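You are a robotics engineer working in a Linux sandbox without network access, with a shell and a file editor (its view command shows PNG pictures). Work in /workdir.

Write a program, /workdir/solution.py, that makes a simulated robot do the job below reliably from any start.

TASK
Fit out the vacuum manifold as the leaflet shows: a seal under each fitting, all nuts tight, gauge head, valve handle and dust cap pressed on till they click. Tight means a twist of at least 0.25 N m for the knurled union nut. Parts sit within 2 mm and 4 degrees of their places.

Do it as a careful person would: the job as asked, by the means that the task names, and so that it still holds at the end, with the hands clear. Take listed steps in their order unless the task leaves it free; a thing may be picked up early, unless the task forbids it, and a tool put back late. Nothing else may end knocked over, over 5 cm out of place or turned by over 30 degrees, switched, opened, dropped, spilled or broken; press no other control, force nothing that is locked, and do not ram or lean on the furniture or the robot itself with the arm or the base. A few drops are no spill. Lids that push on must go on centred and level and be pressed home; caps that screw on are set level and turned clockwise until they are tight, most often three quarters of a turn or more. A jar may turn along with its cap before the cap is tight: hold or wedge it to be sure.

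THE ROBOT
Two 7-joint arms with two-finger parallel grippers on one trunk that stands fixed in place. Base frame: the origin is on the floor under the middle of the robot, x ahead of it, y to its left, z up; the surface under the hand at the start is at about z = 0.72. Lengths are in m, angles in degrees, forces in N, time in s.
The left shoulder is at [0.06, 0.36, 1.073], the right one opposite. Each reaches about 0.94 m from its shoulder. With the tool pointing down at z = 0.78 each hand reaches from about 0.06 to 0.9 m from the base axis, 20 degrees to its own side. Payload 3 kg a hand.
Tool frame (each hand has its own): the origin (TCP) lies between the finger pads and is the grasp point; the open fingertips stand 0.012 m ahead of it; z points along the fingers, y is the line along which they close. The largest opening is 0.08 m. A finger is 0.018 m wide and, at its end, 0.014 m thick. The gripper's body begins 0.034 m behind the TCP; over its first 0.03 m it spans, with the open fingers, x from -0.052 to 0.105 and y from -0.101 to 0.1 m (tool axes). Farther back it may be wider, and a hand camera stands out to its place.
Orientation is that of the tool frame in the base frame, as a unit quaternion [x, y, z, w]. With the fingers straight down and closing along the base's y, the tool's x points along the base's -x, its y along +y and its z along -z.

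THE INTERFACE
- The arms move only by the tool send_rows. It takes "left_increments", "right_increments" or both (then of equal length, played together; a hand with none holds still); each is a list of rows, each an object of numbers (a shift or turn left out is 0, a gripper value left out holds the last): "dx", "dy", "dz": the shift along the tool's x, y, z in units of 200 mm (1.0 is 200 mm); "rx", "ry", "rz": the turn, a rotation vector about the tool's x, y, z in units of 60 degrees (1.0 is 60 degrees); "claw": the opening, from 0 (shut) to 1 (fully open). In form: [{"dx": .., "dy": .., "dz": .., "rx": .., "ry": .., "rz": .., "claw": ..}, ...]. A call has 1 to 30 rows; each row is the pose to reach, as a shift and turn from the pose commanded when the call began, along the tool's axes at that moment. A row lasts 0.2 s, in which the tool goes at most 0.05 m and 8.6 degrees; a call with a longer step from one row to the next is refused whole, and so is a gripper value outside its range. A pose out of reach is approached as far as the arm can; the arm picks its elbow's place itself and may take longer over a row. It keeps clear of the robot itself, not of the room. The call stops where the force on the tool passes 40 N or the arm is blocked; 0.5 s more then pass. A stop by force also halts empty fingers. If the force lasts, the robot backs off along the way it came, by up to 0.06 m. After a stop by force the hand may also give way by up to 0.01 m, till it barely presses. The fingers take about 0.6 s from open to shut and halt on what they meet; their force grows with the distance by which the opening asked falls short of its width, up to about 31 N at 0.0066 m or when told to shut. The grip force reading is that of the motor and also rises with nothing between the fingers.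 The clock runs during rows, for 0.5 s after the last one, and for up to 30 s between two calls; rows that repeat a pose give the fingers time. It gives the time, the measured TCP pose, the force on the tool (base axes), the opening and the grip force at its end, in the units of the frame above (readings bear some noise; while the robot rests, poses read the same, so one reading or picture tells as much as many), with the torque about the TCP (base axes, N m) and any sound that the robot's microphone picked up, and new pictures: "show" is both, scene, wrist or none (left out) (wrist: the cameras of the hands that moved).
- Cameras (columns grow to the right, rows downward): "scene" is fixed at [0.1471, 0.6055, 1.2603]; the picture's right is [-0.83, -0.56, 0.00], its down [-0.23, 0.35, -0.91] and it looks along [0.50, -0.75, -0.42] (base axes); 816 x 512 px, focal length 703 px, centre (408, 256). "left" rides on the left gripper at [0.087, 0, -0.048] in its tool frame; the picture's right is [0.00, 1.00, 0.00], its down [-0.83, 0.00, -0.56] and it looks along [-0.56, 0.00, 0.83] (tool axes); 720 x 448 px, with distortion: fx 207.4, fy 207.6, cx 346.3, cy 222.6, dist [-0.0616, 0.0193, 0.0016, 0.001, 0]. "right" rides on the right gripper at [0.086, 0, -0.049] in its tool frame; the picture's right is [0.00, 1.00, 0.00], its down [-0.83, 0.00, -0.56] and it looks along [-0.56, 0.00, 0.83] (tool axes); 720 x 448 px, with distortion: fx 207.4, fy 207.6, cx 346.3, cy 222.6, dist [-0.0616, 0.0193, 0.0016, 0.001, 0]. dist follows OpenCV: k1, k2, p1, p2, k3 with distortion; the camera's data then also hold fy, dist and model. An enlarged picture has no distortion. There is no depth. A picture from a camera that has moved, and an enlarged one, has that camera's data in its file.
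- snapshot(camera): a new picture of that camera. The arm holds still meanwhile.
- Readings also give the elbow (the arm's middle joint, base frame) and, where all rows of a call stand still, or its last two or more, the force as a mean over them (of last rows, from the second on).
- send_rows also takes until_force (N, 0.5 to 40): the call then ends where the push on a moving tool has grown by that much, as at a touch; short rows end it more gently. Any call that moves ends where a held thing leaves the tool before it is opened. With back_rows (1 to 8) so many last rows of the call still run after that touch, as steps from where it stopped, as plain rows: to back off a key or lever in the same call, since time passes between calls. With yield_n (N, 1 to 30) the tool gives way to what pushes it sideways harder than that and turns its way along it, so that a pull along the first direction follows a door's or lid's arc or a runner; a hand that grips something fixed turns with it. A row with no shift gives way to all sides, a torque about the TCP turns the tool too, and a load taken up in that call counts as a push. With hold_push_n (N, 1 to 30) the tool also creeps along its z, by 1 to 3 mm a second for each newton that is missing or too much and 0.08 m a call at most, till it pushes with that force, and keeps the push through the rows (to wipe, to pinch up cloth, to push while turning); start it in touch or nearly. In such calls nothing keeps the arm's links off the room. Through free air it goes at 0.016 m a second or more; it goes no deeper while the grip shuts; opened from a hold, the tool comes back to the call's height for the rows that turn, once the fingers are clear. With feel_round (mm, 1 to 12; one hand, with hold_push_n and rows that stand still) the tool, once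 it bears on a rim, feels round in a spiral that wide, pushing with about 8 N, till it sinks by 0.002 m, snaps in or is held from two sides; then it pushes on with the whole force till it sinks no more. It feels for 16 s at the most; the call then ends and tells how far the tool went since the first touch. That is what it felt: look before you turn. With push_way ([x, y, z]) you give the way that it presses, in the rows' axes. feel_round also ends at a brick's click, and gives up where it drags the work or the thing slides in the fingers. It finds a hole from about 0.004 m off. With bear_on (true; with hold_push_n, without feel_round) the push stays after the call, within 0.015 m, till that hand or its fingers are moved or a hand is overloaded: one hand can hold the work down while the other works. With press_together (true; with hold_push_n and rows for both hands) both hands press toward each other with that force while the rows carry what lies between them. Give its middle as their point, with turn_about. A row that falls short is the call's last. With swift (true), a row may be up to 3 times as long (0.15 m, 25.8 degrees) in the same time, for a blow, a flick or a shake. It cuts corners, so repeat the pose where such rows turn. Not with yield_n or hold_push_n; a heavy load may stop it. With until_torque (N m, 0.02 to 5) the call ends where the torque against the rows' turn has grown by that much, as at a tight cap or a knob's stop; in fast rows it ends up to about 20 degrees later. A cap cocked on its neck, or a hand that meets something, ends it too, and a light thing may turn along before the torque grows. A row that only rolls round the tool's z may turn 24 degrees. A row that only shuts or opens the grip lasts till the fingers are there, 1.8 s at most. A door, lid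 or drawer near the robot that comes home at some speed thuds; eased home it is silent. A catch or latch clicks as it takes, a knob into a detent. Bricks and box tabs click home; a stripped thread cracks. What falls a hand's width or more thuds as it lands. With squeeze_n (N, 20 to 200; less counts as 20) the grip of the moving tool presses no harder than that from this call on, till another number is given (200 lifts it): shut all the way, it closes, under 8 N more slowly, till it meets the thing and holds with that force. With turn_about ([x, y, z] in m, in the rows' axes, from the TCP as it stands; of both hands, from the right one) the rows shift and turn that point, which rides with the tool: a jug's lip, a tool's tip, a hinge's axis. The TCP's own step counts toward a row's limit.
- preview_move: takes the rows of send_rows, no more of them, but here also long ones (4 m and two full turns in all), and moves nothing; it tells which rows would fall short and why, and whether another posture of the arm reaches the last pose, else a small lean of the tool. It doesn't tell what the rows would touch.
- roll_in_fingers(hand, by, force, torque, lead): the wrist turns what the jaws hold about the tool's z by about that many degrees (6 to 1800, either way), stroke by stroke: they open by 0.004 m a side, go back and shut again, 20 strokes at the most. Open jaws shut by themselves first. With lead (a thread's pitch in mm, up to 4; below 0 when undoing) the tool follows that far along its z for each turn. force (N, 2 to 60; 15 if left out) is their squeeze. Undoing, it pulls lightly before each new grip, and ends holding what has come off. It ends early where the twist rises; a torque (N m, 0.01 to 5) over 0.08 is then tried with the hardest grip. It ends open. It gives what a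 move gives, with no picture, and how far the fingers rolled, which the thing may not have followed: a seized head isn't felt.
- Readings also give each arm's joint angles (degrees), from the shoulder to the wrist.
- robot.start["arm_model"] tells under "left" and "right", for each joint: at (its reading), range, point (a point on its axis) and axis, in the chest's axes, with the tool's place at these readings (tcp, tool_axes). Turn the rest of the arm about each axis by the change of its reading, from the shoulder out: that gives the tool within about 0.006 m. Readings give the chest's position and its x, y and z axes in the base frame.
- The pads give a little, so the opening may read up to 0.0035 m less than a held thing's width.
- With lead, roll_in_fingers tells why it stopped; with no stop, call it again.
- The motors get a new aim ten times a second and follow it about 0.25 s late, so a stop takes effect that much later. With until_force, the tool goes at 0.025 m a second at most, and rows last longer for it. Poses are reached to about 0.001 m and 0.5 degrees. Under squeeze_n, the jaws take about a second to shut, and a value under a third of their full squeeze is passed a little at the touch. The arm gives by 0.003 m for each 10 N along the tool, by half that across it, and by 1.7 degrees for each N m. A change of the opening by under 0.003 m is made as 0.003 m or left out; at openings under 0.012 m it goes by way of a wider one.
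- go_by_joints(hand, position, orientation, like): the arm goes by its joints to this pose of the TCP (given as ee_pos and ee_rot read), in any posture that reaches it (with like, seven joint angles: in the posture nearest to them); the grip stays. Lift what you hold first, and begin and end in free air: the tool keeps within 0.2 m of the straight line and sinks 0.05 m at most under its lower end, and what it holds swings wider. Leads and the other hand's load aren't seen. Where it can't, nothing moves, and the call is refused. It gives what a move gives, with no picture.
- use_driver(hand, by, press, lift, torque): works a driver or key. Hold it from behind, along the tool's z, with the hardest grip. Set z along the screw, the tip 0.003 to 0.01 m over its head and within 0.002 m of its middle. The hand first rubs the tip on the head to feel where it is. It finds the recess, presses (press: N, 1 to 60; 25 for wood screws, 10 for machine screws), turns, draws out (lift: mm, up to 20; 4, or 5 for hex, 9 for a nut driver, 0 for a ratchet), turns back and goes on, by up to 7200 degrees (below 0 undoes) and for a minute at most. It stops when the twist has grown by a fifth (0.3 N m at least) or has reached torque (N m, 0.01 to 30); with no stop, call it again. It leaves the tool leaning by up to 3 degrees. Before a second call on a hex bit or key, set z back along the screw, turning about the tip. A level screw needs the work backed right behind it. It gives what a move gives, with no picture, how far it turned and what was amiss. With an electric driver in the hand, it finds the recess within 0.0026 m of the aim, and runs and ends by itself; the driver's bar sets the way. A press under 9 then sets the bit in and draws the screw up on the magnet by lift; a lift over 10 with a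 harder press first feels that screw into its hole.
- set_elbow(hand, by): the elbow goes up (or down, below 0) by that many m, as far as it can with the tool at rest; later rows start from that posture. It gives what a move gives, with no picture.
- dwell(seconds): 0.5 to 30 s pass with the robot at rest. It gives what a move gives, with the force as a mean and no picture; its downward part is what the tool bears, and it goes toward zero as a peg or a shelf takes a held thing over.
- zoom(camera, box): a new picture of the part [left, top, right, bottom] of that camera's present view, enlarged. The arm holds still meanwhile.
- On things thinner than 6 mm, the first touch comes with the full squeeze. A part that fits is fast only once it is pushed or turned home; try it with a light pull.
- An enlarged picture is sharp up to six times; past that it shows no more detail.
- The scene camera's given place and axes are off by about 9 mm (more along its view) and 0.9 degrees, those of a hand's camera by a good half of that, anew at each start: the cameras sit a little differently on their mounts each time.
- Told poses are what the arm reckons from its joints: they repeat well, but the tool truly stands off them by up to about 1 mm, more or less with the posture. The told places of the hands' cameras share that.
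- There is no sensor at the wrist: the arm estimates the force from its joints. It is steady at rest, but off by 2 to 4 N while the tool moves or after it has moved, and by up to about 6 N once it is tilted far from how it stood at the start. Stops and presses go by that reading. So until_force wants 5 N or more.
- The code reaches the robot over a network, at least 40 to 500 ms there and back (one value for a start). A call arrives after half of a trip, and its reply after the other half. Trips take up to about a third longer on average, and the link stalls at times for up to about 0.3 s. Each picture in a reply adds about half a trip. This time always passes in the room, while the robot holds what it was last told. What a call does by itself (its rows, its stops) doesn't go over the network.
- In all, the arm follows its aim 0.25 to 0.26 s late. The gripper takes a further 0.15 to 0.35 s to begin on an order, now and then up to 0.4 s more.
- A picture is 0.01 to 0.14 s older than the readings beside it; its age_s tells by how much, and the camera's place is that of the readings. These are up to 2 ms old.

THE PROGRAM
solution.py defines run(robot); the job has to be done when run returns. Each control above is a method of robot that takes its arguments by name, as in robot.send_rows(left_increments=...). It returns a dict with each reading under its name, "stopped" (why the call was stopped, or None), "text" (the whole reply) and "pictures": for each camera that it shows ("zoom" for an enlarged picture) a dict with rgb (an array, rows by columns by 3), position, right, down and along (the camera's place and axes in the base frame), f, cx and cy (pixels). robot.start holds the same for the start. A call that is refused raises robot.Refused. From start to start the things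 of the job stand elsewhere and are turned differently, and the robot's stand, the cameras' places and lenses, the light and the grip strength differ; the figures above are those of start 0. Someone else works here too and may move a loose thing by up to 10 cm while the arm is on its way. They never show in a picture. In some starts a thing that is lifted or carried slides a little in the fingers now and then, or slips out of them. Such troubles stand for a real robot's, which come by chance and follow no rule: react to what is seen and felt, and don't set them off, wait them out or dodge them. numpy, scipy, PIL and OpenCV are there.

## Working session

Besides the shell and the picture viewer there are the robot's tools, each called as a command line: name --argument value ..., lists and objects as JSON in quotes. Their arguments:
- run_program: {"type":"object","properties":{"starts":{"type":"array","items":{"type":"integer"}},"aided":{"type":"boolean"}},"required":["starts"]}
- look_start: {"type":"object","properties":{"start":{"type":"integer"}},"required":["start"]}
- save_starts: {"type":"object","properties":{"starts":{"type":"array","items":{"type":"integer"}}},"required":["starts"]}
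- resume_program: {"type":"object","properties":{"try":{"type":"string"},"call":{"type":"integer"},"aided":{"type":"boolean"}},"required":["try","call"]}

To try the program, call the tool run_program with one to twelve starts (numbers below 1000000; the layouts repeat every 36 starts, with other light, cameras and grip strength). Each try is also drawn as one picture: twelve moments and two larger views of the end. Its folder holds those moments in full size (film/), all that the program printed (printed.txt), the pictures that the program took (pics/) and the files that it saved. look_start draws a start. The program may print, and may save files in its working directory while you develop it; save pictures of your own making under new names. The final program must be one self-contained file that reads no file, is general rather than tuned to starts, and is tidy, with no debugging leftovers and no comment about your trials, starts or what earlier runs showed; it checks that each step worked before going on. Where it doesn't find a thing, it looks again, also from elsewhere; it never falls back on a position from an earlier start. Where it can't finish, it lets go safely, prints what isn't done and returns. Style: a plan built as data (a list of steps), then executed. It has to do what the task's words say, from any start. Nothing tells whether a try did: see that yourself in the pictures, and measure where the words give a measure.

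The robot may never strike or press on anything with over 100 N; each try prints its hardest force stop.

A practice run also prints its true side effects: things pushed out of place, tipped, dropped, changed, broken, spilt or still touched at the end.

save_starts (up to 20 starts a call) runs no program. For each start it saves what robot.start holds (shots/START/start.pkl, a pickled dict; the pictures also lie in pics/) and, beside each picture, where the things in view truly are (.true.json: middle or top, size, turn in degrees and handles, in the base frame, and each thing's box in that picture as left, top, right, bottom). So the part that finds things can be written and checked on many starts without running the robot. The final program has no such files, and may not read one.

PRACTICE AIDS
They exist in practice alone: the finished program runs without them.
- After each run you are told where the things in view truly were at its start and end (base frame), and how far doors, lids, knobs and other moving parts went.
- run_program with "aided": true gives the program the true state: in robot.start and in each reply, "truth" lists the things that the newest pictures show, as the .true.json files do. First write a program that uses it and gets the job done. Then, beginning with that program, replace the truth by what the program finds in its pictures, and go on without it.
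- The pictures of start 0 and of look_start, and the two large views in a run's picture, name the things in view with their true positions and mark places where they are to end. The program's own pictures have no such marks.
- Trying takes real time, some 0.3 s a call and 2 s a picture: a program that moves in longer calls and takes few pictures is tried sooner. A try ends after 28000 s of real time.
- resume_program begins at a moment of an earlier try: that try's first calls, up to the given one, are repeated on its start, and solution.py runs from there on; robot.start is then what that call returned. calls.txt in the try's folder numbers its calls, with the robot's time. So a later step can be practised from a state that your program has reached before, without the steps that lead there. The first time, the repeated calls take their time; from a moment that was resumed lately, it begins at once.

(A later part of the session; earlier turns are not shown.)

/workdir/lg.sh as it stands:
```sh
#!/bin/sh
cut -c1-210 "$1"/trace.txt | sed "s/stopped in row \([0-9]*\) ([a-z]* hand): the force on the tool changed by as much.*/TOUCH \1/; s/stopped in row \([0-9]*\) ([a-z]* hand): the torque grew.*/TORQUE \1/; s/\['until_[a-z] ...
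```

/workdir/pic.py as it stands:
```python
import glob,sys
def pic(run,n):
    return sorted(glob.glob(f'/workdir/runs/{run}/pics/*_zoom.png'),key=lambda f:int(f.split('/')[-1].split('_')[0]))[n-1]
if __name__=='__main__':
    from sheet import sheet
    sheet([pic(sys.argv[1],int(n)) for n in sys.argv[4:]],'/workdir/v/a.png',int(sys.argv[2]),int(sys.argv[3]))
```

run_program --starts '[8,19,21,4,6,7,9,10]' --aided true

```text
start 8: the program ran to its end; ended at 978 s after 391 calls; force stops 0; side effects: none; picture: runs/025_start8/film.png
truly, at the start (base frame, m): centring seal middle [0.828, 0.234, 0.726], turned 107.0 degrees; sensor tube middle [0.677, -0.18, 0.747], turned -7.0 degrees; centring seal middle [0.6, -0.292, 0.726], turned 76.0 degrees; brass vent valve middle [0.743, -0.528, 0.744], turned 55.0 degrees; centring seal middle [0.896, -0.11, 0.726], turned 169.0 degrees; copper hose barb middle [0.7, 0.184, 0.747], turned 1.0 degrees; centring seal middle [0.735, -0.218, 0.726], turned 98.0 degrees; blue blanking stub middle [0.511, -0.396, 0.737], turned 85.0 degrees; knurled union nut middle [0.728, -0.049, 0.731], turned -81.0 degrees; knurled union nut middle [0.766, -0.405, 0.731], turned -7.0 degrees; knurled union nut middle [0.689, -0.405, 0.731], turned 169.0 degrees; knurled union nut middle [0.839, -0.444, 0.731], turned -16.0 degrees; green gauge head middle [0.695, -0.29, 0.742], turned 103.0 degrees; black valve handle middle [0.645, 0.035, 0.727], turned -48.0 degrees; red dust cap middle [0.692, 0.241, 0.73], turned -45.0 degrees; black grooved roller middle [0.705, 0.302, 0.74], turned -90.0 degrees
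truly, at the end (base frame, m): centring seal middle [0.825, -0.033, 0.798], turned -142.0 degrees; sensor tube middle [0.46, -0.268, 0.747], turned -148.0 degrees; centring seal middle [0.825, -0.189, 0.798], turned 75.0 degrees; brass vent valve middle [0.743, -0.528, 0.744], turned 55.0 degrees; centring seal middle [0.896, -0.11, 0.726], turned 169.0 degrees; copper hose barb middle [0.7, 0.184, 0.747], turned 1.0 degrees; centring seal middle [0.825, -0.111, 0.798], turned 98.0 degrees; blue blanking stub middle [0.511, -0.396, 0.737], turned 85.0 degrees; knurled union nut middle [0.728, -0.049, 0.731], turned -81.0 degrees; knurled union nut middle [0.766, -0.405, 0.731], turned -7.0 degrees; knurled union nut middle [0.689, -0.405, 0.731], turned 169.0 degrees; knurled union nut middle [0.839, -0.444, 0.731], turned -16.0 degrees; green gauge head middle [0.695, -0.29, 0.742], turned 103.0 degrees; black valve handle middle [0.645, 0.035, 0.727], turned -48.0 degrees; red dust cap middle [0.692, 0.241, 0.73], turned -45.0 degrees
274 set seal SPARE: sensor tube is not to be made out in fingers.
323 set seal SPARE: sensor tube is not to be made out in fingers.
373 set seal SPARE: sensor tube is not to be made out in fingers.
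428 set seal SPARE: sensor tube is not to be made out in fingers.
507 set seal SPARE: sensor tube is not to be made out in fingers.
563 set seal SPARE: sensor tube is not to be made out in fingers.
638 set seal SPARE: sensor tube is not to be made out in fingers.
692 set seal SPARE: sensor tube is not to be made out in fingers.
743 set seal SPARE: sensor tube is not to be made out in fingers.
818 set seal SPARE: sensor tube is not to be made out in fingers.
877 set seal SPARE: sensor tube is not to be made out in fingers.
953 set seal SPARE: sensor tube is not to be made out in fingers.
978 Not done: set seal SPARE; set sensor tube GAUGE; set vent valve VENT; set hose barb PUMP; set blanking stub SPARE; set union nut GAUGE; tighten union nut GAUGE; set union nut VENT; tighten union nut VENT; set union nut PUMP; tighten union nut PUMP; set union nut SPARE; tighten union nut SPARE; set gauge head GAUGE; press home gauge head GAUGE; set valve handle VENT; press home valve handle VENT; set dust cap PUMP; press home dust cap PUMP.

start 19: the program ran to its end; ended at 1020 s after 683 calls; force stops 0; side effects: none; picture: runs/025_start19/film.png
truly, at the start (base frame, m): centring seal middle [0.573, 0.058, 0.726], turned -27.0 degrees; sensor tube middle [0.75, 0.049, 0.747], turned -158.0 degrees; centring seal middle [0.571, -0.186, 0.726], turned -57.0 degrees; brass vent valve middle [0.631, -0.607, 0.744], turned 9.0 degrees; centring seal middle [0.534, -0.092, 0.726], turned 149.0 degrees; copper hose barb middle [0.632, 0.014, 0.747], turned -12.0 degrees; centring seal middle [0.505, -0.294, 0.726], turned -157.0 degrees; blue blanking stub middle [0.511, -0.426, 0.737], turned 127.0 degrees; knurled union nut middle [0.737, -0.473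, 0.731], turned -75.0 degrees; knurled union nut middle [0.594, -0.286, 0.731], turned -47.0 degrees; knurled union nut middle [0.468, -0.137, 0.731], turned -107.0 degrees; knurled union nut middle [0.588, -0.485, 0.731], turned -154.0 degrees; green gauge head middle [0.57, -0.594, 0.742], turned 107.0 degrees; black valve handle middle [0.581, 0.126, 0.727], turned 94.0 degrees; red dust cap middle [0.8, -0.145, 0.73], turned 76.0 degrees; black grooved roller middle [0.605, 0.252, 0.74], turned -90.0 degrees
truly, at the end (base frame, m): centring seal middle [0.726, -0.083, 0.798], turned 175.0 degrees; sensor tube middle [0.726, -0.083, 0.827], turned -174.0 degrees; centring seal middle [0.725, -0.239, 0.798], turned -127.0 degrees; brass vent valve middle [0.725, -0.161, 0.824], turned 10.0 degrees; centring seal middle [0.725, -0.161, 0.798], turned 148.0 degrees; copper hose barb middle [0.726, -0.239, 0.827], turned 105.0 degrees; centring seal middle [0.725, -0.317, 0.798], turned -157.0 degrees; blue blanking stub middle [0.726, -0.317, 0.817], turned 127.0 degrees; knurled union nut middle [0.725, -0.239, 0.799], turned 73.0 degrees; knurled union nut middle [0.725, -0.161, 0.799], turned 146.0 degrees; knurled union nut middle [0.725, -0.083, 0.799], turned 7.0 degrees; knurled union nut middle [0.725, -0.317, 0.799], turned 19.0 degrees; green gauge head middle [0.726, -0.083, 0.862], turned 107.0 degrees; black valve handle middle [0.725, -0.161, 0.844], turned 124.0 degrees; red dust cap middle [0.726, -0.239, 0.848], turned -97.0 degrees; black grooved roller middle [0.605, 0.42, 0.74], turned -90.0 degrees
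109 clear way: dust cap slipped out of right hand.
893 set dust cap PUMP: dust cap lies otherwise than it seemed.
933 set dust cap PUMP: dust cap lies otherwise than it seemed.
1020 The manifold is fitted out.

start 21: the program ran to its end; ended at 1059 s after 694 calls; force stops 0; side effects: none; picture: runs/025_start21/film.png
truly, at the start (base frame, m): centring seal middle [0.693, 0.102, 0.726], turned 70.0 degrees; sensor tube middle [0.526, -0.158, 0.747], turned -16.0 degrees; centring seal middle [0.581, 0.073, 0.726], turned 140.0 degrees; brass vent valve middle [0.483, -0.262, 0.744], turned -175.0 degrees; centring seal middle [0.757, 0.056, 0.726], turned -153.0 degrees; copper hose barb middle [0.779, 0.121, 0.747], turned -155.0 degrees; centring seal middle [0.895, 0.117, 0.726], turned -63.0 degrees; blue blanking stub middle [0.524, -0.338, 0.737], turned -174.0 degrees; knurled union nut middle [0.417, -0.117, 0.731], turned 19.0 degrees; knurled union nut middle [0.759, -0.426, 0.731], turned 56.0 degrees; knurled union nut middle [0.55, -0.276, 0.731], turned -1.0 degrees; knurled union nut middle [0.428, -0.426, 0.731], turned 75.0 degrees; green gauge head middle [0.597, -0.2, 0.742], turned -44.0 degrees; black valve handle middle [0.539, 0.229, 0.727], turned 146.0 degrees; red dust cap middle [0.552, -0.029, 0.73], turned -94.0 degrees; black grooved roller middle [0.555, 0.302, 0.74], turned -90.0 degrees
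truly, at the end (base frame, m): centring seal middle [0.675, -0.032, 0.798], turned 72.0 degrees; sensor tube middle [0.676, -0.032, 0.827], turned -76.0 degrees; centring seal middle [0.675, -0.11, 0.798], turned 140.0 degrees; brass vent valve middle [0.676, -0.11, 0.824], turned -178.0 degrees; centring seal middle [0.675, -0.189, 0.798], turned 100.0 degrees; copper hose barb middle [0.675, -0.189, 0.827], turned -30.0 degrees; centring seal middle [0.676, -0.267, 0.798], turned -37.0 degrees; blue blanking stub middle [0.676, -0.267, 0.817], turned -174.0 degrees; knurled union nut middle [0.675, -0.033, 0.799], turned 151.0 degrees; knurled union nut middle [0.675, -0.267, 0.799], turned -105.0 degrees; knurled union nut middle [0.675, -0.111, 0.799], turned -172.0 degrees; knurled union nut middle [0.675, -0.189, 0.799], turned -128.0 degrees; green gauge head middle [0.675, -0.032, 0.862], turned -44.0 degrees; black valve handle middle [0.676, -0.11, 0.844], turned -104.0 degrees; red dust cap middle [0.675, -0.189, 0.849], turned -94.0 degrees; black grooved roller middle [0.555, 0.47, 0.74], turned -90.0 degrees
1059 The manifold is fitted out.

start 4: the program ran to its end; ended at 1110 s after 752 calls; force stops 0; side effects: none; picture: runs/025_start4/film.png
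truly, at the start (base frame, m): centring seal middle [0.584, 0.034, 0.726], turned -148.0 degrees; sensor tube middle [0.657, 0.049, 0.747], turned 68.0 degrees; centring seal middle [0.619, -0.175, 0.726], turned -131.0 degrees; brass vent valve middle [0.524, -0.255, 0.744], turned 7.0 degrees; centring seal middle [0.68, -0.097, 0.726], turned 168.0 degrees; copper hose barb middle [0.729, 0.211, 0.747], turned -149.0 degrees; centring seal middle [0.756, 0.107, 0.726], turned -55.0 degrees; blue blanking stub middle [0.782, -0.392, 0.737], turned -148.0 degrees; knurled union nut middle [0.651, -0.018, 0.731], turned 19.0 degrees; knurled union nut middle [0.669, -0.407, 0.731], turned 178.0 degrees; knurled union nut middle [0.538, -0.052, 0.731], turned 2.0 degrees; knurled union nut middle [0.485, -0.43, 0.731], turned -143.0 degrees; green gauge head middle [0.877, -0.437, 0.742], turned 164.0 degrees; black valve handle middle [0.683, -0.247, 0.727], turned -75.0 degrees; red dust cap middle [0.576, 0.095, 0.73], turned 24.0 degrees
truly, at the end (base frame, m): centring seal middle [0.775, -0.111, 0.798], turned 160.0 degrees; sensor tube middle [0.774, -0.032, 0.827], turned -180.0 degrees; centring seal middle [0.775, -0.267, 0.798], turned -132.0 degrees; brass vent valve middle [0.776, -0.111, 0.824], turned -44.0 degrees; centring seal middle [0.775, -0.188, 0.798], turned 9.0 degrees; copper hose barb middle [0.776, -0.188, 0.827], turned -170.0 degrees; centring seal middle [0.775, -0.032, 0.798], turned -108.0 degrees; blue blanking stub middle [0.775, -0.267, 0.817], turned -119.0 degrees; knurled union nut middle [0.775, -0.033, 0.799], turned 150.0 degrees; knurled union nut middle [0.775, -0.189, 0.799], turned -64.0 degrees; knurled union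 nut middle [0.775, -0.111, 0.799], turned 161.0 degrees; knurled union nut middle [0.775, -0.267, 0.799], turned -26.0 degrees; green gauge head middle [0.774, -0.032, 0.862], turned 165.0 degrees; black valve handle middle [0.776, -0.111, 0.844], turned -35.0 degrees; red dust cap middle [0.776, -0.188, 0.848], turned 53.0 degrees; black grooved roller middle [0.655, 0.47, 0.74], turned -90.0 degrees
104 set seal GAUGE: seal is not where it was.
349 set blanking stub SPARE: blanking stub slipped out of right hand.
370 set blanking stub SPARE: blanking stub slipped out of right hand.
481 set blanking stub SPARE: blanking stub lies otherwise than it seemed.
736 set union nut PUMP: union nut slipped out of right hand.
1110 The manifold is fitted out.

start 6: the program ran to its end; ended at 1016 s after 720 calls; force stops 0; side effects: none; picture: runs/025_start6/film.png
truly, at the start (base frame, m): centring seal middle [0.479, 0.155, 0.726], turned 89.0 degrees; sensor tube middle [0.583, 0.049, 0.747], turned 18.0 degrees; centring seal middle [0.609, -0.226, 0.726], turned -112.0 degrees; brass vent valve middle [0.535, -0.11, 0.744], turned 136.0 degrees; centring seal middle [0.543, -0.01, 0.726], turned -118.0 degrees; copper hose barb middle [0.731, -0.089, 0.747], turned -135.0 degrees; centring seal middle [0.678, 0.062, 0.726], turned 113.0 degrees; blue blanking stub middle [0.506, -0.532, 0.737], turned -173.0 degrees; knurled union nut middle [0.413, -0.135, 0.731], turned 10.0 degrees; knurled union nut middle [0.723, -0.349, 0.731], turned 90.0 degrees; knurled union nut middle [0.619, -0.381, 0.731], turned 146.0 degrees; knurled union nut middle [0.49, -0.291, 0.731], turned 174.0 degrees; green gauge head middle [0.546, -0.361, 0.742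], turned -6.0 degrees; black valve handle middle [0.386, 0.124, 0.727], turned 150.0 degrees; red dust cap middle [0.593, -0.125, 0.73], turned -15.0 degrees; black grooved roller middle [0.555, 0.302, 0.74], turned -90.0 degrees
truly, at the end (base frame, m): centring seal middle [0.675, -0.033, 0.798], turned -65.0 degrees; sensor tube middle [0.675, -0.033, 0.827], turned 131.0 degrees; centring seal middle [0.675, -0.266, 0.798], turned -107.0 degrees; brass vent valve middle [0.676, -0.111, 0.824], turned 128.0 degrees; centring seal middle [0.675, -0.189, 0.798], turned -153.0 degrees; copper hose barb middle [0.674, -0.189, 0.827], turned 139.0 degrees; centring seal middle [0.675, -0.111, 0.798], turned 80.0 degrees; blue blanking stub middle [0.676, -0.266, 0.817], turned -173.0 degrees; knurled union nut middle [0.675, -0.033, 0.799], turned 121.0 degrees; knurled union nut middle [0.675, -0.189, 0.799], turned -107.0 degrees; knurled union nut middle [0.675, -0.267, 0.799], turned -16.0 degrees; knurled union nut middle [0.675, -0.111, 0.799], turned -35.0 degrees; green gauge head middle [0.675, -0.033, 0.862], turned -14.0 degrees; black valve handle middle [0.676, -0.111, 0.844], turned 41.0 degrees; red dust cap middle [0.674, -0.189, 0.848], turned -26.0 degrees; black grooved roller middle [0.555, 0.47, 0.74], turned -90.0 degrees
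881 set gauge head GAUGE: gauge head slipped out of right hand.
1016 The manifold is fitted out.

start 7: the program ran to its end; ended at 923 s after 628 calls; force stops 1, the hardest at 40 N; side effects: none; picture: runs/025_start7/film.png
truly, at the start (base frame, m): centring seal middle [0.837, 0.21, 0.726], turned 157.0 degrees; sensor tube middle [0.595, -0.047, 0.747], turned 167.0 degrees; centring seal middle [0.521, -0.259, 0.726], turned 23.0 degrees; brass vent valve middle [0.68, -0.372, 0.744], turned -108.0 degrees; centring seal middle [0.514, -0.113, 0.726], turned 30.0 degrees; copper hose barb middle [0.682, 0.162, 0.747], turned -73.0 degrees; centring seal middle [0.649, 0.067, 0.726], turned 41.0 degrees; blue blanking stub middle [0.789, -0.491, 0.737], turned 173.0 degrees; knurled union nut middle [0.637, -0.236, 0.731], turned -123.0 degrees; knurled union nut middle [0.502, -0.4, 0.731], turned -111.0 degrees; knurled union nut middle [0.781, -0.364, 0.731], turned -156.0 degrees; knurled union nut middle [0.589, -0.413, 0.731], turned 145.0 degrees; green gauge head middle [0.618, -0.522, 0.742], turned 30.0 degrees; black valve handle middle [0.558, 0.138, 0.727], turned 148.0 degrees; red dust cap middle [0.777, 0.116, 0.73], turned 84.0 degrees
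truly, at the end (base frame, m): centring seal middle [0.725, -0.033, 0.798], turned 139.0 degrees; sensor tube middle [0.725, -0.033, 0.827], turned 113.0 degrees; centring seal middle [0.725, -0.266, 0.798], turned 23.0 degrees; brass vent valve middle [0.726, -0.111, 0.824], turned -145.0 degrees; centring seal middle [0.725, -0.189, 0.798], turned -156.0 degrees; copper hose barb middle [0.725, -0.189, 0.827], turned -124.0 degrees; centring seal middle [0.725, -0.111, 0.798], turned 29.0 degrees; blue blanking stub middle [0.726, -0.266, 0.817], turned 172.0 degrees; knurled union nut middle [0.725, -0.033, 0.799], turned -3.0 degrees; knurled union nut middle [0.725, -0.189, 0.799], turned -2.0 degrees; knurled union nut middle [0.725, -0.111, 0.799], turned -17.0 degrees; knurled union nut middle [0.725, -0.267, 0.799], turned -7.0 degrees; green gauge head middle [0.725, -0.033, 0.862], turned 30.0 degrees; black valve handle middle [0.726, -0.111, 0.844], turned 176.0 degrees; red dust cap middle [0.725, -0.189, 0.849], turned 73.0 degrees; black grooved roller middle [0.605, 0.47, 0.74], turned -90.0 degrees
157 set seal PUMP: seal is not where it was.
431 set union nut VENT: union nut slipped out of right hand.
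922 The manifold is fitted out.

start 9: the program ran to its end; ended at 935 s after 638 calls; force stops 0; side effects: none; picture: runs/025_start9/film.png
truly, at the start (base frame, m): centring seal middle [0.581, 0.046, 0.726], turned -133.0 degrees; sensor tube middle [0.443, 0.006, 0.747], turned -87.0 degrees; centring seal middle [0.588, -0.243, 0.726], turned -1.0 degrees; brass vent valve middle [0.682, -0.467, 0.744], turned -78.0 degrees; centring seal middle [0.788, 0.229, 0.726], turned -33.0 degrees; copper hose barb middle [0.762, -0.059, 0.747], turned -86.0 degrees; centring seal middle [0.585, 0.153, 0.726], turned 0.0 degrees; blue blanking stub middle [0.532, -0.335, 0.737], turned 153.0 degrees; knurled union nut middle [0.442, -0.161, 0.731], turned -98.0 degrees; knurled union nut middle [0.597, -0.363, 0.731], turned 3.0 degrees; knurled union nut middle [0.562, -0.516, 0.731], turned 145.0 degrees; knurled union nut middle [0.466, -0.523, 0.731], turned 77.0 degrees; green gauge head middle [0.775, -0.285, 0.742], turned 176.0 degrees; black valve handle middle [0.747, 0.118, 0.727], turned -82.0 degrees; red dust cap middle [0.562, -0.006, 0.73], turned -179.0 degrees; black grooved roller middle [0.555, 0.302, 0.74], turned -90.0 degrees
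truly, at the end (base frame, m): centring seal middle [0.675, -0.188, 0.798], turned 18.0 degrees; sensor tube middle [0.676, -0.032, 0.827], turned 30.0 degrees; centring seal middle [0.675, -0.267, 0.798], turned -2.0 degrees; brass vent valve middle [0.676, -0.11, 0.824], turned -86.0 degrees; centring seal middle [0.675, -0.033, 0.798], turned -148.0 degrees; copper hose barb middle [0.676, -0.188, 0.827], turned 47.0 degrees; centring seal middle [0.676, -0.111, 0.798], turned -2.0 degrees; blue blanking stub middle [0.676, -0.266, 0.817], turned 152.0 degrees; knurled union nut middle [0.675, -0.033, 0.799], turned 34.0 degrees; knurled union nut middle [0.675, -0.111, 0.799], turned 166.0 degrees; knurled union nut middle [0.675, -0.189, 0.799], turned -93.0 degrees; knurled union nut middle [0.675, -0.267, 0.799], turned -86.0 degrees; green gauge head middle [0.676, -0.032, 0.862], turned 176.0 degrees; black valve handle middle [0.676, -0.11, 0.844], turned -122.0 degrees; red dust cap middle [0.676, -0.188, 0.848], turned -139.0 degrees; black grooved roller middle [0.555, 0.47, 0.74], turned -90.0 degrees
935 The manifold is fitted out.

start 10: the program ran to its end; ended at 1139 s after 638 calls; force stops 1, the hardest at 40 N; side effects: none; picture: runs/025_start10/film.png
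truly, at the start (base frame, m): centring seal middle [0.715, 0.094, 0.726], turned -122.0 degrees; sensor tube middle [0.669, 0.153, 0.747], turned -174.0 degrees; centring seal middle [0.616, 0.089, 0.726], turned 105.0 degrees; brass vent valve middle [0.581, -0.215, 0.744], turned -96.0 degrees; centring seal middle [0.551, 0.074, 0.726], turned -4.0 degrees; copper hose barb middle [0.545, -0.031, 0.747], turned 6.0 degrees; centring seal middle [0.558, 0.176, 0.726], turned -177.0 degrees; blue blanking stub middle [0.78, -0.488, 0.737], turned 91.0 degrees; knurled union nut middle [0.408, -0.049, 0.731], turned -79.0 degrees; knurled union nut middle [0.431, -0.208, 0.731], turned 84.0 degrees; knurled union nut middle [0.601, -0.473, 0.731], turned 163.0 degrees; knurled union nut middle [0.533, -0.378, 0.731], turned -37.0 degrees; green gauge head middle [0.479, -0.082, 0.742], turned -6.0 degrees; black valve handle middle [0.735, 0.189, 0.727], turned 119.0 degrees; red dust cap middle [0.534, -0.093, 0.73], turned 99.0 degrees; black grooved roller middle [0.555, 0.302, 0.74], turned -90.0 degrees
truly, at the end (base frame, m): centring seal middle [0.675, -0.11, 0.798], turned -64.0 degrees; sensor tube middle [0.675, -0.033, 0.827], turned -15.0 degrees; centring seal middle [0.675, -0.267, 0.798], turned 15.0 degrees; brass vent valve middle [0.676, -0.11, 0.824], turned -96.0 degrees; centring seal middle [0.675, -0.189, 0.798], turned -68.0 degrees; copper hose barb middle [0.675, -0.189, 0.827], turned -143.0 degrees; centring seal middle [0.675, -0.033, 0.798], turned 87.0 degrees; blue blanking stub middle [0.675, -0.267, 0.817], turned 91.0 degrees; knurled union nut middle [0.675, -0.033, 0.799], turned 24.0 degrees; knurled union nut middle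 [0.675, -0.111, 0.799], turned -93.0 degrees; knurled union nut middle [0.675, -0.267, 0.799], turned 3.0 degrees; knurled union nut middle [0.675, -0.189, 0.799], turned 123.0 degrees; green gauge head middle [0.675, -0.033, 0.862], turned -6.0 degrees; black valve handle middle [0.676, -0.11, 0.844], turned 89.0 degrees; red dust cap middle [0.675, -0.189, 0.848], turned 100.0 degrees; black grooved roller middle [0.555, 0.47, 0.74], turned -90.0 degrees
204 set seal PUMP: seal is not where it was.
1138 The manifold is fitted out.
```

```bash
cd /workdir; ./lg.sh runs/025_start8 | grep -v preview: | grep -B16 -A4 -m1 "not to be made"; for s in 7 10; do echo == $s; ./lg.sh runs/025_start$s | grep -B3 -A3 "40 N\|passed\|force on" | head -20; done; for s in 4 7 10; do echo == $s; ./lg.sh runs/025_start$s | grep -B4 -A5 "not where it was"; done; grep -c "by joints" runs/025*/trace.txt; grep -h "wound\|REFUSED" runs/025*/trace.txt | cut -c1-120 | head -50
```

```text
 213.3 send r n1 z 808.3 yaw 0 e [0.1 -0.3 5.1] f [-0.4 -0.7 0. ] tz -0.05 w 39.6 
 214.2 confirm #36 0.71 sh 1.00 [0.9 0.3 -0.2] tilt 0.1 err [0.7 0.9 -0.2] tilt 0
 214.2 STEP set the seal on port SPARE call 130
 216.5 recheck #37 []
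 216.5 carry seal [896.2 -109.1 720. ] ax [0. 0. 1.] NONE call 132
 222.5 recheck #38 []
 222.5 carry sensor tube [677.8 -179.8 720. ] ax [0. 0. 1.] r y0 l0 c0.0 > ASIDE r y0 l0 c1.5 held [0. 0. 3.] call 135
 230.6 inspect #39 ['0.52', '0.69'] (([677.6, -179.4, 719.2]), 0) err [0.6 0.6 -0.8] tilt 0
 234.8 send r n1 z 748.5 yaw 0 e [-0. 0.1 -0.7] f [-1.3 -0.4 0.8] tz 0.03 w 18.3 
 242.2 send r n16 z 748.5 yaw -0 e [0.8 -0. 4.5] f [0.2 -0.5 0.6] tz 0.05 w 18.3 TOUCH 15
 243.5 send r n1 z 748.5 yaw -0 e [0. 0. 0.] f [-0.1 -0.6 0.7] tz 0.05 w 29.4 
 244.2 carry sensor tube [625. -130. 720.] ax [0. 0. 1.] r y0 l28 c1.1 > r y0 l28 c3.1 held [4.2 0. 16.9] call 146
 264.4 inspect #40 ['0.50', '0.62'] (([625.4, -128.5, 719.7]), 0) err [0.4 1.4 -0.3] tilt 0
 268.0 send r n1 z 763.9 yaw 0 e [-0.2 0.2 0.3] f [-0.4 -0.3 -0.3] tz 0.16 w 17.7 
 273.7 load #41 0.05 sh 0.73 moved [0. 0. 0.] turn 0.0 err [4.1 -0.8 10.5] tilt 1
 273.7 pile #41 0.05 sh 0.73 [-5.3 -0.6 38.1] None
 273.7 Trying to set the seal on port SPARE: the sensor tube is not to be made out in the fingers.
 282.6 send r n16 z 764.1 yaw -0 e [0. -0.2 5.9] f [0. 0.1 -1.3] tz 0.06 w 17.7 TOUCH 15
 283.9 send r n1 z 764.1 yaw -0 e [0. 0. 0.] f [0.1 -0.1 -1.3] tz 0.06 w 28.8 
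 284.6 STEP set the seal on port SPARE call 161
 288.3 recheck #42 []
== 7
 541.8 send r n1 z 813.5 yaw 150 e [-0.1 -1. -0.5] f [-1.5 -3.2 1.6] tz 0.24 w 44.5 
 544.3 send r n7 z 813.6 yaw 58 e [-0.4 -1.6 -0.4] f [0.7 -1.1 0.8] tz 0.23 w 44.0 TORQUE 7
 545.6 send r n1 z 813.8 yaw 58 e [0. 0.1 0.2] f [2.2 -0.4 0.6] tz 0.30 w 56.0 
 549.8 send r n1 z 813.6 yaw 150 e [-0.7 -0.6 -0.4] f [1.2 -0.2 0.4] tz 0.29 w 44.0 stopped in row 1 (right hand): the force on the tool passed its limit at 40 N (the readings are from afte 
 550.6 send r n1 z 813.6 yaw 147 e [-0.6 -0.6 -0.4] f [-0.9 -1.4 0.2] tz 0.70 w 44.0 
 551.7 send r n1 z 813.5 yaw 147 e [0.4 0.1 -0.5] f [1.9 -0.5 0.3] tz 0.30 w 56.0 
 551.7 strain 0.40
== 10
 948.0 send r n1 z 813.0 yaw 30 e [-0.2 0.9 -1. ] f [-0.4 -0.5 1. ] tz 0.00 w 55.4 
 955.9 send r n1 z 814.1 yaw 156 e [0.9 0.9 0.1] f [2.9 2.5 0.8] tz -0.30 w 44.1 
 958.7 send r n8 z 813.2 yaw 30 e [-0.7 0.9 -0.8] f [-5.5 5.5 1.4] tz 0.05 w 44.1 
 960.5 send r n1 z 813.4 yaw 30 e [-0.6 0.6 -0.6] f [-1.6 -0.4 2.2] tz 0.05 w 48.8 stopped in row 1 (right hand): the force on the tool passed its limit at 40 N (the readings are from afte 
 961.9 send r n1 z 813.4 yaw 30 e [-0.1 0.1 0. ] f [-1.8 -0.6 2.5] tz 0.04 w 55.8 
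 968.4 send r n1 z 814.4 yaw 156 e [-0.2 1.3 0.4] f [0.5 2.2 1. ] tz 0.09 w 44.9 
 970.3 send r n8 z 813.4 yaw 105 e [0.2 -0.1 -0.6] f [-1.1 -1.7 0.6] tz -0.01 w 44.5 TORQUE 6
== 4
 95.5 by joints r [-37, -42, 14, 159, 11, 62, -31] > [-22, -41, 0, 159, 0, 61, -22] 
 100.2 recheck #18 ['0.40/1.0'] 
 100.2 carry seal [756.2 105.7 720. ] ax [0. 0. 1.] l y-20 l5 c0.2 > l y-20 l5 c0.6 held [0. 0. 9.] call 44
 104.3 inspect #19 ['0.11', '0.12'] None err [4.9 -56.6 1.4] tilt 0
 104.3 Trying to set the seal on port GAUGE: the seal is not where it was.
 104.3 STEP set the seal on port GAUGE call 46
 108.7 recheck #20 ['0.38/1.0', '0.36/1.0'] 
 108.7 recognised ['plainly'] [('seal', ([761.1, 161.6, 720. ]), ([0., 0., 1.]), '0.52', 'err [0.1 -1.4 0. ] tilt 0')]
 108.7 searched; missing pic 20
 111.5 recheck #21 ['0.39/1.0'] 
== 7
 150.3 STEP set the seal on port PUMP call 85
 153.4 recheck #28 ['0.36/0.9'] 
 153.4 carry seal [514.9 -113. 720. ] ax [0. 0. 1.] r y0 l0 c0.0 > r y0 l-0 c0.0 held [0. 0. 9.] call 88
 156.8 inspect #29 ['0.07', '0.08'] None err [-12.3 -53.4 2.7] tilt 1
 156.8 Trying to set the seal on port PUMP: the seal is not where it was.
 156.8 STEP set the seal on port PUMP call 90
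 161.3 recheck #30 ['0.37/1.0'] 
 161.3 recognised ['plainly'] [('seal', ([527.3, -45.2, 720. ]), ([0., 0., 1.]), '0.61', 'err [1.3 1.8 0. ] tilt 0')]
 161.3 searched; missing pic 30
 164.4 recheck #31 []
== 10
 186.3 STEP set the seal on port PUMP call 88
 191.3 recheck #28 ['0.39/1.0'] 
 197.2 carry seal [616. 87. 720.] ax [0. 0. 1.] r y0 l0 c0.0 > r y0 l-0 c0.0 held [0. 0. 9.] call 93
 203.7 inspect #29 ['0.09', '0.11'] None err [73.1 19.6 0.6] tilt 0
 203.7 Trying to set the seal on port PUMP: the seal is not where it was.
 203.7 STEP set the seal on port PUMP call 95
 216.2 recheck #30 []
 216.2 recognised ['plainly'] [('seal', ([713.4, 64.2, 720. ]), ([0., 0., 1.]), '0.58', 'err [-0.6 -1.8 0. ] tilt 0')]
 216.2 searched; missing pic 30
 219.9 recheck #31 []
runs/025_start10/trace.txt:4
runs/025_start19/trace.txt:4
runs/025_start21/trace.txt:7
runs/025_start4/trace.txt:5
runs/025_start6/trace.txt:5
runs/025_start7/trace.txt:5
runs/025_start8/trace.txt:8
runs/025_start9/trace.txt:5
  51.4    wound l [4, 56, 44, 74, -39, 65, -54] [678.8 -46.7 886. ] y-105 l0
 497.9    wound r [-8, 55, 45, 89, -45, 56, -152] [674. -34. 832.] y204 l0
 614.7    wound r [-21, 54, 51, 98, -51, 54, -100] [ 674.4 -112.   826. ] y150 l0
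 726.1    wound r [-54, -12, 52, 145, 13, 43, -12] [ 508.2 -379.8  960. ] y0 l0
 771.8    wound r [-26, 47, 46, 104, -44, 49, -150] [ 674.7 -190.   832. ] y192 l0
 882.5    wound r [-35, 45, 46, 109, -46, 46, -119] [ 675. -268.  826.] y156 l0
 991.6    wound r [-11, -3, 46, 139, 4, 43, 32] [452.8 -84.  960. ] y0 l0
 936.8    wound r [-35, -3, 67, 138, 4, 44, 30] [ 472.2 -100.9  960. ] y0 l0
 962.6    wound r [-5, 54, 41, 104, -40, 94, 10] [ 459.5 -164.7  763. ] y50 l-52
 972.9    wound r [-34, -26, 63, 149, 31, 48, 4] [ 430. -170.  960.] y0 l0
  42.0    wound l [5, 57, 44, 74, -40, 65, -54] [676.9 -55.7 886. ] y-106 l0
 288.5    wound l [-9, 88, 52, 46, -38, 33, -35] [891.8 121.4 784.3] y-50 l36
 301.1    wound l [74, 42, -42, 146, -3, -26, 50] [524.5 135.9 785. ] y0 l36
 342.1    wound r [-8, 22, 56, 119, -23, 51, 60] [470.  45. 960.] y0 l0
 503.0    wound r [-5, -18, 42, 152, 18, 43, 23] [ 391.  -116.6  960. ] y0 l0
 536.4    wound r [-14, 62, 56, 88, -56, 62, -148] [673.3 -32.9 832. ] y204 l0
 598.7    wound r [-146, 62, 132, 155, -42, 79, 16] [ 360. -480. 1050.] y0 l0
 636.3    wound r [-14, 48, 41, 99, -41, 49, -104] [ 673.7 -110.9  826. ] y150 l0
 757.9    wound r [-35, 56, 58, 103, -57, 56, -144] [ 674.1 -188.9  832. ] y192 l0
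 819.8    wound r [-148, 59, 133, 156, -41, 77, 14] [ 360. -480. 1050.] y0 l0
 406.3    wound r [-28, -19, 43, 152, 19, 44, 0] [ 456.3 -267.1  960. ] y0 l0
 429.6    wound r [-30, -21, 45, 153, 21, 44, -3] [ 451.6 -270.   960. ] y0 l0
 470.1    wound l [-146, 61, 131, 155, -42, 79, 15] [ 360.  480. 1050.] y0 l0
 539.5    wound r [4, 70, 41, 53, -42, 69, -166] [773.6 -34.4 832. ] y204 l0
 874.0    wound r [-24, 58, 42, 81, -43, 58, -122] [ 775.5 -268.4  826. ] y150 l0
  44.6    wound l [6, 58, 44, 70, -40, 66, -54] [686.5 -53.2 886. ] y-105 l0
 434.2    wound r [-12, 59, 52, 88, -52, 59, -150] [675.9 -33.4 832. ] y204 l0
 540.7    wound r [-14, 48, 41, 98, -41, 50, -104] [ 675.5 -111.4  826. ] y150 l0
 679.7    wound r [-29, 49, 49, 104, -48, 50, -148] [ 675.1 -189.4  832. ] y192 l0
 776.7    wound r [-34, 45, 46, 108, -45, 46, -114] [ 674.7 -267.4  826. ] y150 l0
 889.2    wound r [-42, -7, 42, 143, 6, 43, -5] [ 522.1 -362.6  960. ] y0 l0
 903.5    wound r [-5, 28, 41, 108, -23, 53, 46] [595.9 -33.  944.3] y0 l-0
 356.9    wound r [-2, 61, 42, 74, -43, 61, -158] [725.1 -31.9 832. ] y204 l0
 587.4    wound r [-24, 56, 49, 91, -49, 57, -151] [ 725.7 -187.9  832. ] y192 l0
 677.4    wound r [-33, 55, 50, 95, -50, 55, -120] [ 726.  -265.9  826. ] y156 l0
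 824.2    wound r [-16, 34, 44, 106, -29, 52, 1] [ 645.4 -110.2  917. ] y40 l-0
 435.4    wound r [-64, 55, 64, 134, -43, 56, -115] [ 469.  -272.2  788.6] y150 l28
 447.2    wound r [-147, 61, 132, 156, -42, 78, 15] [ 360. -480. 1050.] y0 l0
 488.6    wound r [-62, 40, 60, 141, -21, 40, -114] [ 467.7 -273.2  800.8] y130 l28
 500.6    wound r [-154, 55, 137, 156, -36, 73, 9] [ 360. -480. 1050.] y0 l0
 500.6    REFUSED go_by_joints it found no way there; nothing moved
 524.5    wound r [-4, 60, 44, 52, -38, 79, 30] [ 806.6 -129.   960. ] y0 l0
 570.4    wound r [-68, 73, 71, 128, -57, 64, -97] [ 498.2 -252.6  789.1] y140 l28
 581.9    wound r [-146, 61, 132, 156, -42, 79, 15] [ 360. -480. 1050.] y0 l0
 620.0    wound r [-58, 42, 58, 138, -21, 35, -104] [ 497.1 -253.7  800.8] y120 l28
 630.8    wound r [-154, 54, 137, 156, -35, 73, 9] [ 360. -480. 1050.] y0 l0
 630.8    REFUSED go_by_joints it found no way there; nothing moved
 655.2    wound r [-3, 60, 43, 51, -37, 79, 29] [ 806.6 -129.   960. ] y0 l0
 680.9    wound r [6, 62, 43, 93, -70, 22, 26] [567.9 176.3 800.8] y60 l28
 731.5    wound r [-29, 51, 47, 117, -24, 17, -55] [ 639.3 -119.2  800.8] y80 l28
```

```bash
cd /workdir && python3 pic.py runs/025_start8 3 520 40 41 44 && ./lg.sh runs/025_start8 | grep "load #\|carry sensor" | tail -22; sed -n 1,220p src/c_view.py
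```

```text
# ---------------------------------------------------------------- pictures

@dataclass
class Fit:
    shape: Shape
    base: np.ndarray
    axis: np.ndarray
    score: float = 0.0  # the share of the visible outline that lies on edges
    share: float = 1.0  # the share of the outline that is visible

    @property
    def centre(self):
        return self.base + self.shape.middle * self.axis

    def turned(self, axis):
        return Fit(self.shape, self.centre - self.shape.middle * axis, axis)

    def carried(self, origin, axes):
        """This fit, given in a frame with that origin and those axes, in the base frame."""
        return Fit(self.shape, origin + axes @ self.base, axes @ self.axis, self.score, self.share)

    def within(self, origin, axes):
        """This fit in a frame with that origin and those axes."""
        return self.carried(-origin @ axes, axes.T)

    @property
    def screen(self):
        return functools.partial(self.shape.hides, self.base, self.axis)


@dataclass
class Camera:
    mount: np.ndarray = field(default_factory=lambda: np.zeros(6))  # its shift and turn from where it is told to be
    table: np.ndarray = None                                        # the log colour that the table has in its pictures


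class View:
    """An enlarged picture from a hand camera, with its edges. Screens tell which points are hidden in it."""

    def __init__(self, picture, camera, screens=(), scale=1.0):
        self.rgb = cv2.resize(picture["rgb"], None, fx=scale, fy=scale, interpolation=cv2.INTER_AREA)
        self.camera, self.screens = camera, list(screens)
        self.f, self.centre = scale * picture["f"], scale * np.array([picture["cx"], picture["cy"]]) - 0.5
        self.told_axes = Rotation.from_matrix(np.array([picture[k] for k in ("right", "down", "along")]).T).as_matrix()
        self.told_eye = np.array(picture["position"], float)
        self.size = np.array(self.rgb.shape[1::-1])
        self.remount(camera.mount)
        self.find_edges()

    def remount(self, mount):
        """Correct the told camera pose by a shift and a turn in the camera's own axes."""
        self.eye = self.told_eye + self.told_axes @ mount[:3]
        self.axes = self.told_axes @ spin(mount[3:])

    def logs(self, blur):
        return np.log(cv2.GaussianBlur(self.rgb.astype(np.float32), (0, 0), blur) + 30)

    def find_edges(self):
        image = self.logs(0.9)
        gx = cv2.Scharr(image, -1, 1, 0, scale=1 / 32)
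        gy = cv2.Scharr(image, -1, 0, 1, scale=1 / 32)
        xx, yy, xy = (gx * gx).sum(2), (gy * gy).sum(2), (gx * gy).sum(2)
        strength = np.sqrt(np.hypot(xx - yy, 2 * xy))
        angle = 0.5 * np.arctan2(2 * xy, xx - yy)
        floor = max(0.008, 2.6 * float(np.percentile(strength, 35)))
        nx, ny = np.cos(angle), np.sin(angle)
        cols, rows = np.meshgrid(*(np.arange(n, dtype=np.float32) for n in self.size))
        ahead = cv2.remap(strength, cols + nx, rows + ny, cv2.INTER_LINEAR, borderValue=9)
        behind = cv2.remap(strength, cols - nx, rows - ny, cv2.INTER_LINEAR, borderValue=9)
        crest = (strength > floor) & (strength >= ahead) & (strength > behind)
        s, a, b = strength[crest], ahead[crest], behind[crest]
        self.normals = np.column_stack([nx[crest], ny[crest]]).astype(float)
        self.edges = np.column_stack([cols[crest], rows[crest]]) + self.normals * (0.5 * (a - b) / (2 * s - a - b))[:, None]
        self.weights = s * s / (s * s + (1.8 * floor) ** 2)
        self.tree = cKDTree(self.edges)
        self.grain = np.zeros(strength.shape + (2,), np.float32)
        self.grain[crest] = self.weights[:, None] * np.column_stack([np.cos(2 * angle[crest]), np.sin(2 * angle[crest])])
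        self.crest, self.blurred = crest, (None, None)

    def only(self, wanted):
        """This view with only some of its edges."""
        view = copy.copy(self)
        view.grain, view.weights, view.blurred = self.grain.copy(), self.weights * wanted, (None, None)
        view.grain[self.crest] *= wanted[:, None]
        return view

    def project(self, points):
        local = (points - self.eye) @ self.axes
        return local[..., :2] / np.maximum(local[..., 2:], 1e-3) * self.f + self.centre

    def on_level(self, pixels, z):
        flat = (np.asarray(pixels, float) - self.centre) / self.f
        rays = np.concatenate([flat, np.ones(flat.shape[:-1] + (1,))], axis=-1) @ self.axes.T
        return self.eye + rays * ((z - self.eye[2]) / np.minimum(rays[..., 2:], -0.05))

    def shows(self, points, margin=2):
        pixels = self.project(points)
        return np.all((pixels >= margin) & (pixels <= self.size - 1 - margin), axis=-1)

    def clear(self, points, screens=()):
        """Which points are in the picture and not hidden."""
        keep = self.shows(points)
        for screen in (*self.screens, *screens):
            keep[keep] = ~screen(points[keep], self.eye)
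        return keep

    def pixel(self, point):
        """The size of a pixel at a point."""
        return max((point - self.eye) @ self.axes[:, 2], 0.02) / self.f

    def trace(self, fit, step, screens=()):
        """A part's outline where the picture can show it: points, pixels, normals, and the share that is left."""
        points, tangents = fit.shape.outline(fit.base, fit.axis, self.eye, step)
        keep = self.clear(points, screens)
        pixels = self.project(points[keep])
        run = self.project(points[keep] + 1e-5 * tangents[keep]) - pixels
        run /= np.linalg.norm(run, axis=1, keepdims=True) + 1e-12
        return points[keep], pixels, run[:, ::-1] * [-1, 1], float(keep.mean())

    def match(self, pixels, normals, gate):
        """For each outline point, how far along its normal the nearest edge of like direction lies, and its weight."""
        far, index = self.tree.query(pixels, k=10, distance_upper_bound=gate + 1.0)
        index = np.minimum(index, len(self.edges) - 1)
        far = np.where(np.abs(np.einsum("nkc,nc->nk", self.normals[index], normals)) > 0.92, far, np.inf)
        rows, best = np.arange(len(pixels)), far.argmin(axis=1)
        chosen = index[rows, best]
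        gap = np.sum((self.edges[chosen] - pixels) * normals, axis=1)
        return gap, np.isfinite(far[rows, best]) * np.clip(1 - (gap / gate) ** 2, 0, 1) ** 2 * self.weights[chosen]

    def sweep(self, fit, shifts, blur, screens=()):
        """The shift of a part at which edges of like direction, blurred by so many pixels, best cover its outline."""
        points, _, normals, share = self.trace(fit, max(1.5 * MM, 4 * self.pixel(fit.base)), screens)
        if len(points) < 12:
            return Fit(fit.shape, fit.base, fit.axis, 0.0, share)
        if self.blurred[0] != blur:
            self.blurred = blur, cv2.GaussianBlur(self.grain, (0, 0), blur) * (2.5 * blur)
        wanted = np.column_stack([normals[:, 0] ** 2 - normals[:, 1] ** 2, 2 * normals[:, 0] * normals[:, 1]]).astype(np.float32)
        local = ((points - self.eye) @ self.axes).astype(np.float32)
        scores = []
        for chunk in np.array_split((shifts @ self.axes).astype(np.float32), len(shifts) // 1000 + 1):
            scale = np.float32(self.f) / np.maximum(local[:, 2] + chunk[:, 2:], 1e-3)
            cols, rows = ((local[:, k] + chunk[:, k:k + 1]) * scale + np.float32(self.centre[k]) for k in (0, 1))
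            found = cv2.remap(self.blurred[1], cols, rows, cv2.INTER_LINEAR)
            scores.append(np.clip(found[..., 0] * wanted[:, 0] + found[..., 1] * wanted[:, 1], -0.3, 1.0).mean(axis=1))
        scores = np.concatenate(scores)
        return Fit(fit.shape, fit.base + shifts[scores.argmax()], fit.axis, float(scores.max()), share)

    def tint(self, fit, screens=()):
        """The tint of a part's visible surface."""
        points = fit.shape.surface(fit.base, fit.axis)[::13]
        points = points[self.clear(points, [fit.screen, *screens])]
        if not len(points):
            return GREY
        cols, rows = np.round(self.project(points)).astype(int).T
        red, green, blue = np.median(np.log(self.rgb[rows, cols] + 30.0), axis=0) - self.camera.table
        return red - green, blue - green


def settle(views, fit, ways, turns=(), screens=(), gates=(3.0, 2.2, 1.6, 1.2, 1.2)):
    """Draw a part's outline onto the nearest edges. Ways and turns are the shifts and rotation vectors that it may well take."""
    ways, turns = np.reshape(ways, (-1, 3)), np.radians(np.reshape(turns, (-1, 3)))
    moved = np.zeros(len(ways) + len(turns))
    for gate in gates:
        stiffness, pull, weights, shares = np.eye(len(moved)), -moved, [], []
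        for view in views:
            points, pixels, normals, share = view.trace(fit, max(0.7 * MM, 2.5 * view.pixel(fit.base)), screens)
            shares.append(share)
            if len(points) < 12:
                continue
            gap, weight = view.match(pixels, normals, gate)
            motions = [*ways, *(np.cross(turn, points - fit.centre) for turn in turns)]
            slopes = np.array([np.sum((view.project(points + 0.01 * m) - pixels) * normals, axis=1) / 0.01 for m in motions])
            stiffness, pull = stiffness + slopes * weight @ slopes.T / 1.5 ** 2, pull + slopes * weight @ gap / 1.5 ** 2
            weights.append(weight)
        if not weights:
            return Fit(fit.shape, fit.base, fit.axis, 0.0, 0.0)
        change = np.linalg.solve(stiffness, pull)
        moved += change
        axis = spin(np.degrees(change[len(ways):] @ turns)) @ fit.axis
        fit = Fit(fit.shape, fit.centre + change[:len(ways)] @ ways - fit.shape.middle * axis, axis,
                  float(np.concatenate(weights).mean()), max(shares))
    return fit


def best(fits):
    return max(fits, key=lambda fit: fit.score * min(1.0, 0.3 + fit.share * 1.4))


def unless(fit, rival):
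    """A fit, unless its rival is clearly better."""
    return rival if rival.score > 1.2 * fit.score else fit


def locate(view, fit, ways, turns=(), screens=()):
    """Fit a part that may have shifted by up to each of the ways, and turned by about each of the turns."""
    pixel = view.pixel(fit.centre)
    sight = unit(fit.centre - view.eye)
    reaches = np.linalg.norm(ways, axis=1)
    directions = np.array(ways) / reaches[:, None]
    seen = np.maximum(np.linalg.norm(np.cross(directions, sight), axis=1), fit.shape.radius / np.linalg.norm(fit.centre - view.eye))
    blur = max(1.5, round(float(np.max(reaches * seen)) / pixel / 24, 1))
    shifts = lattice(*zip(directions, reaches, 1.4 * blur * pixel / seen))
    axes = [spin(np.array(signs) @ np.reshape(turns, (-1, 3))) @ fit.axis for signs in itertools.product((0, -1, 1), repeat=len(turns))]
    fit = best(view.sweep(Fit(shape, fit.base, fit.axis).turned(axis), shifts, blur, screens)
               for axis in axes for shape in fit.shape.variants(3))
    shifts = lattice(*zip(directions, np.minimum(reaches, 1.5 * blur * pixel / seen), 1.2 * pixel / seen))
    fit = best(view.sweep(Fit(shape, fit.base, fit.axis), shifts, 1.2, screens) for shape in fit.shape.variants(16))
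    return settle([view], fit, ways, turns, screens)


def level(reach):
    return [reach * AHEAD, reach * LEFT]


def facing(view, point, reach, depth):
    """Ways across and along the line of sight."""
    sight = unit(point - view.eye)
    return [reach * way for way in across(sight)] + [depth * sight]
Traceback (most recent call last):
  File "/workdir/pic.py", line 6, in <module>
    sheet([pic(sys.argv[1],int(n)) for n in sys.argv[4:]],'/workdir/v/a.png',int(sys.argv[2]),int(sys.argv[3]))
           ~~~^^^^^^^^^^^^^^^^^^^^
  File "/workdir/pic.py", line 3, in pic
    return sorted(glob.glob(f'/workdir/runs/{run}/pics/*_zoom.png'),key=lambda f:int(f.split('/')[-1].split('_')[0]))[n-1]
           ~~~~~~~~~~~~~~~~~~~~~~~~~~~~~~~~~~~~~~~~~~~~~~~~~~~~~~~~~~~~~~~~~~~~~~~~~~~~~~~~~~~~~~~~~~~~~~~~~~~~~~~~~~^^^^^
IndexError: list index out of range
```

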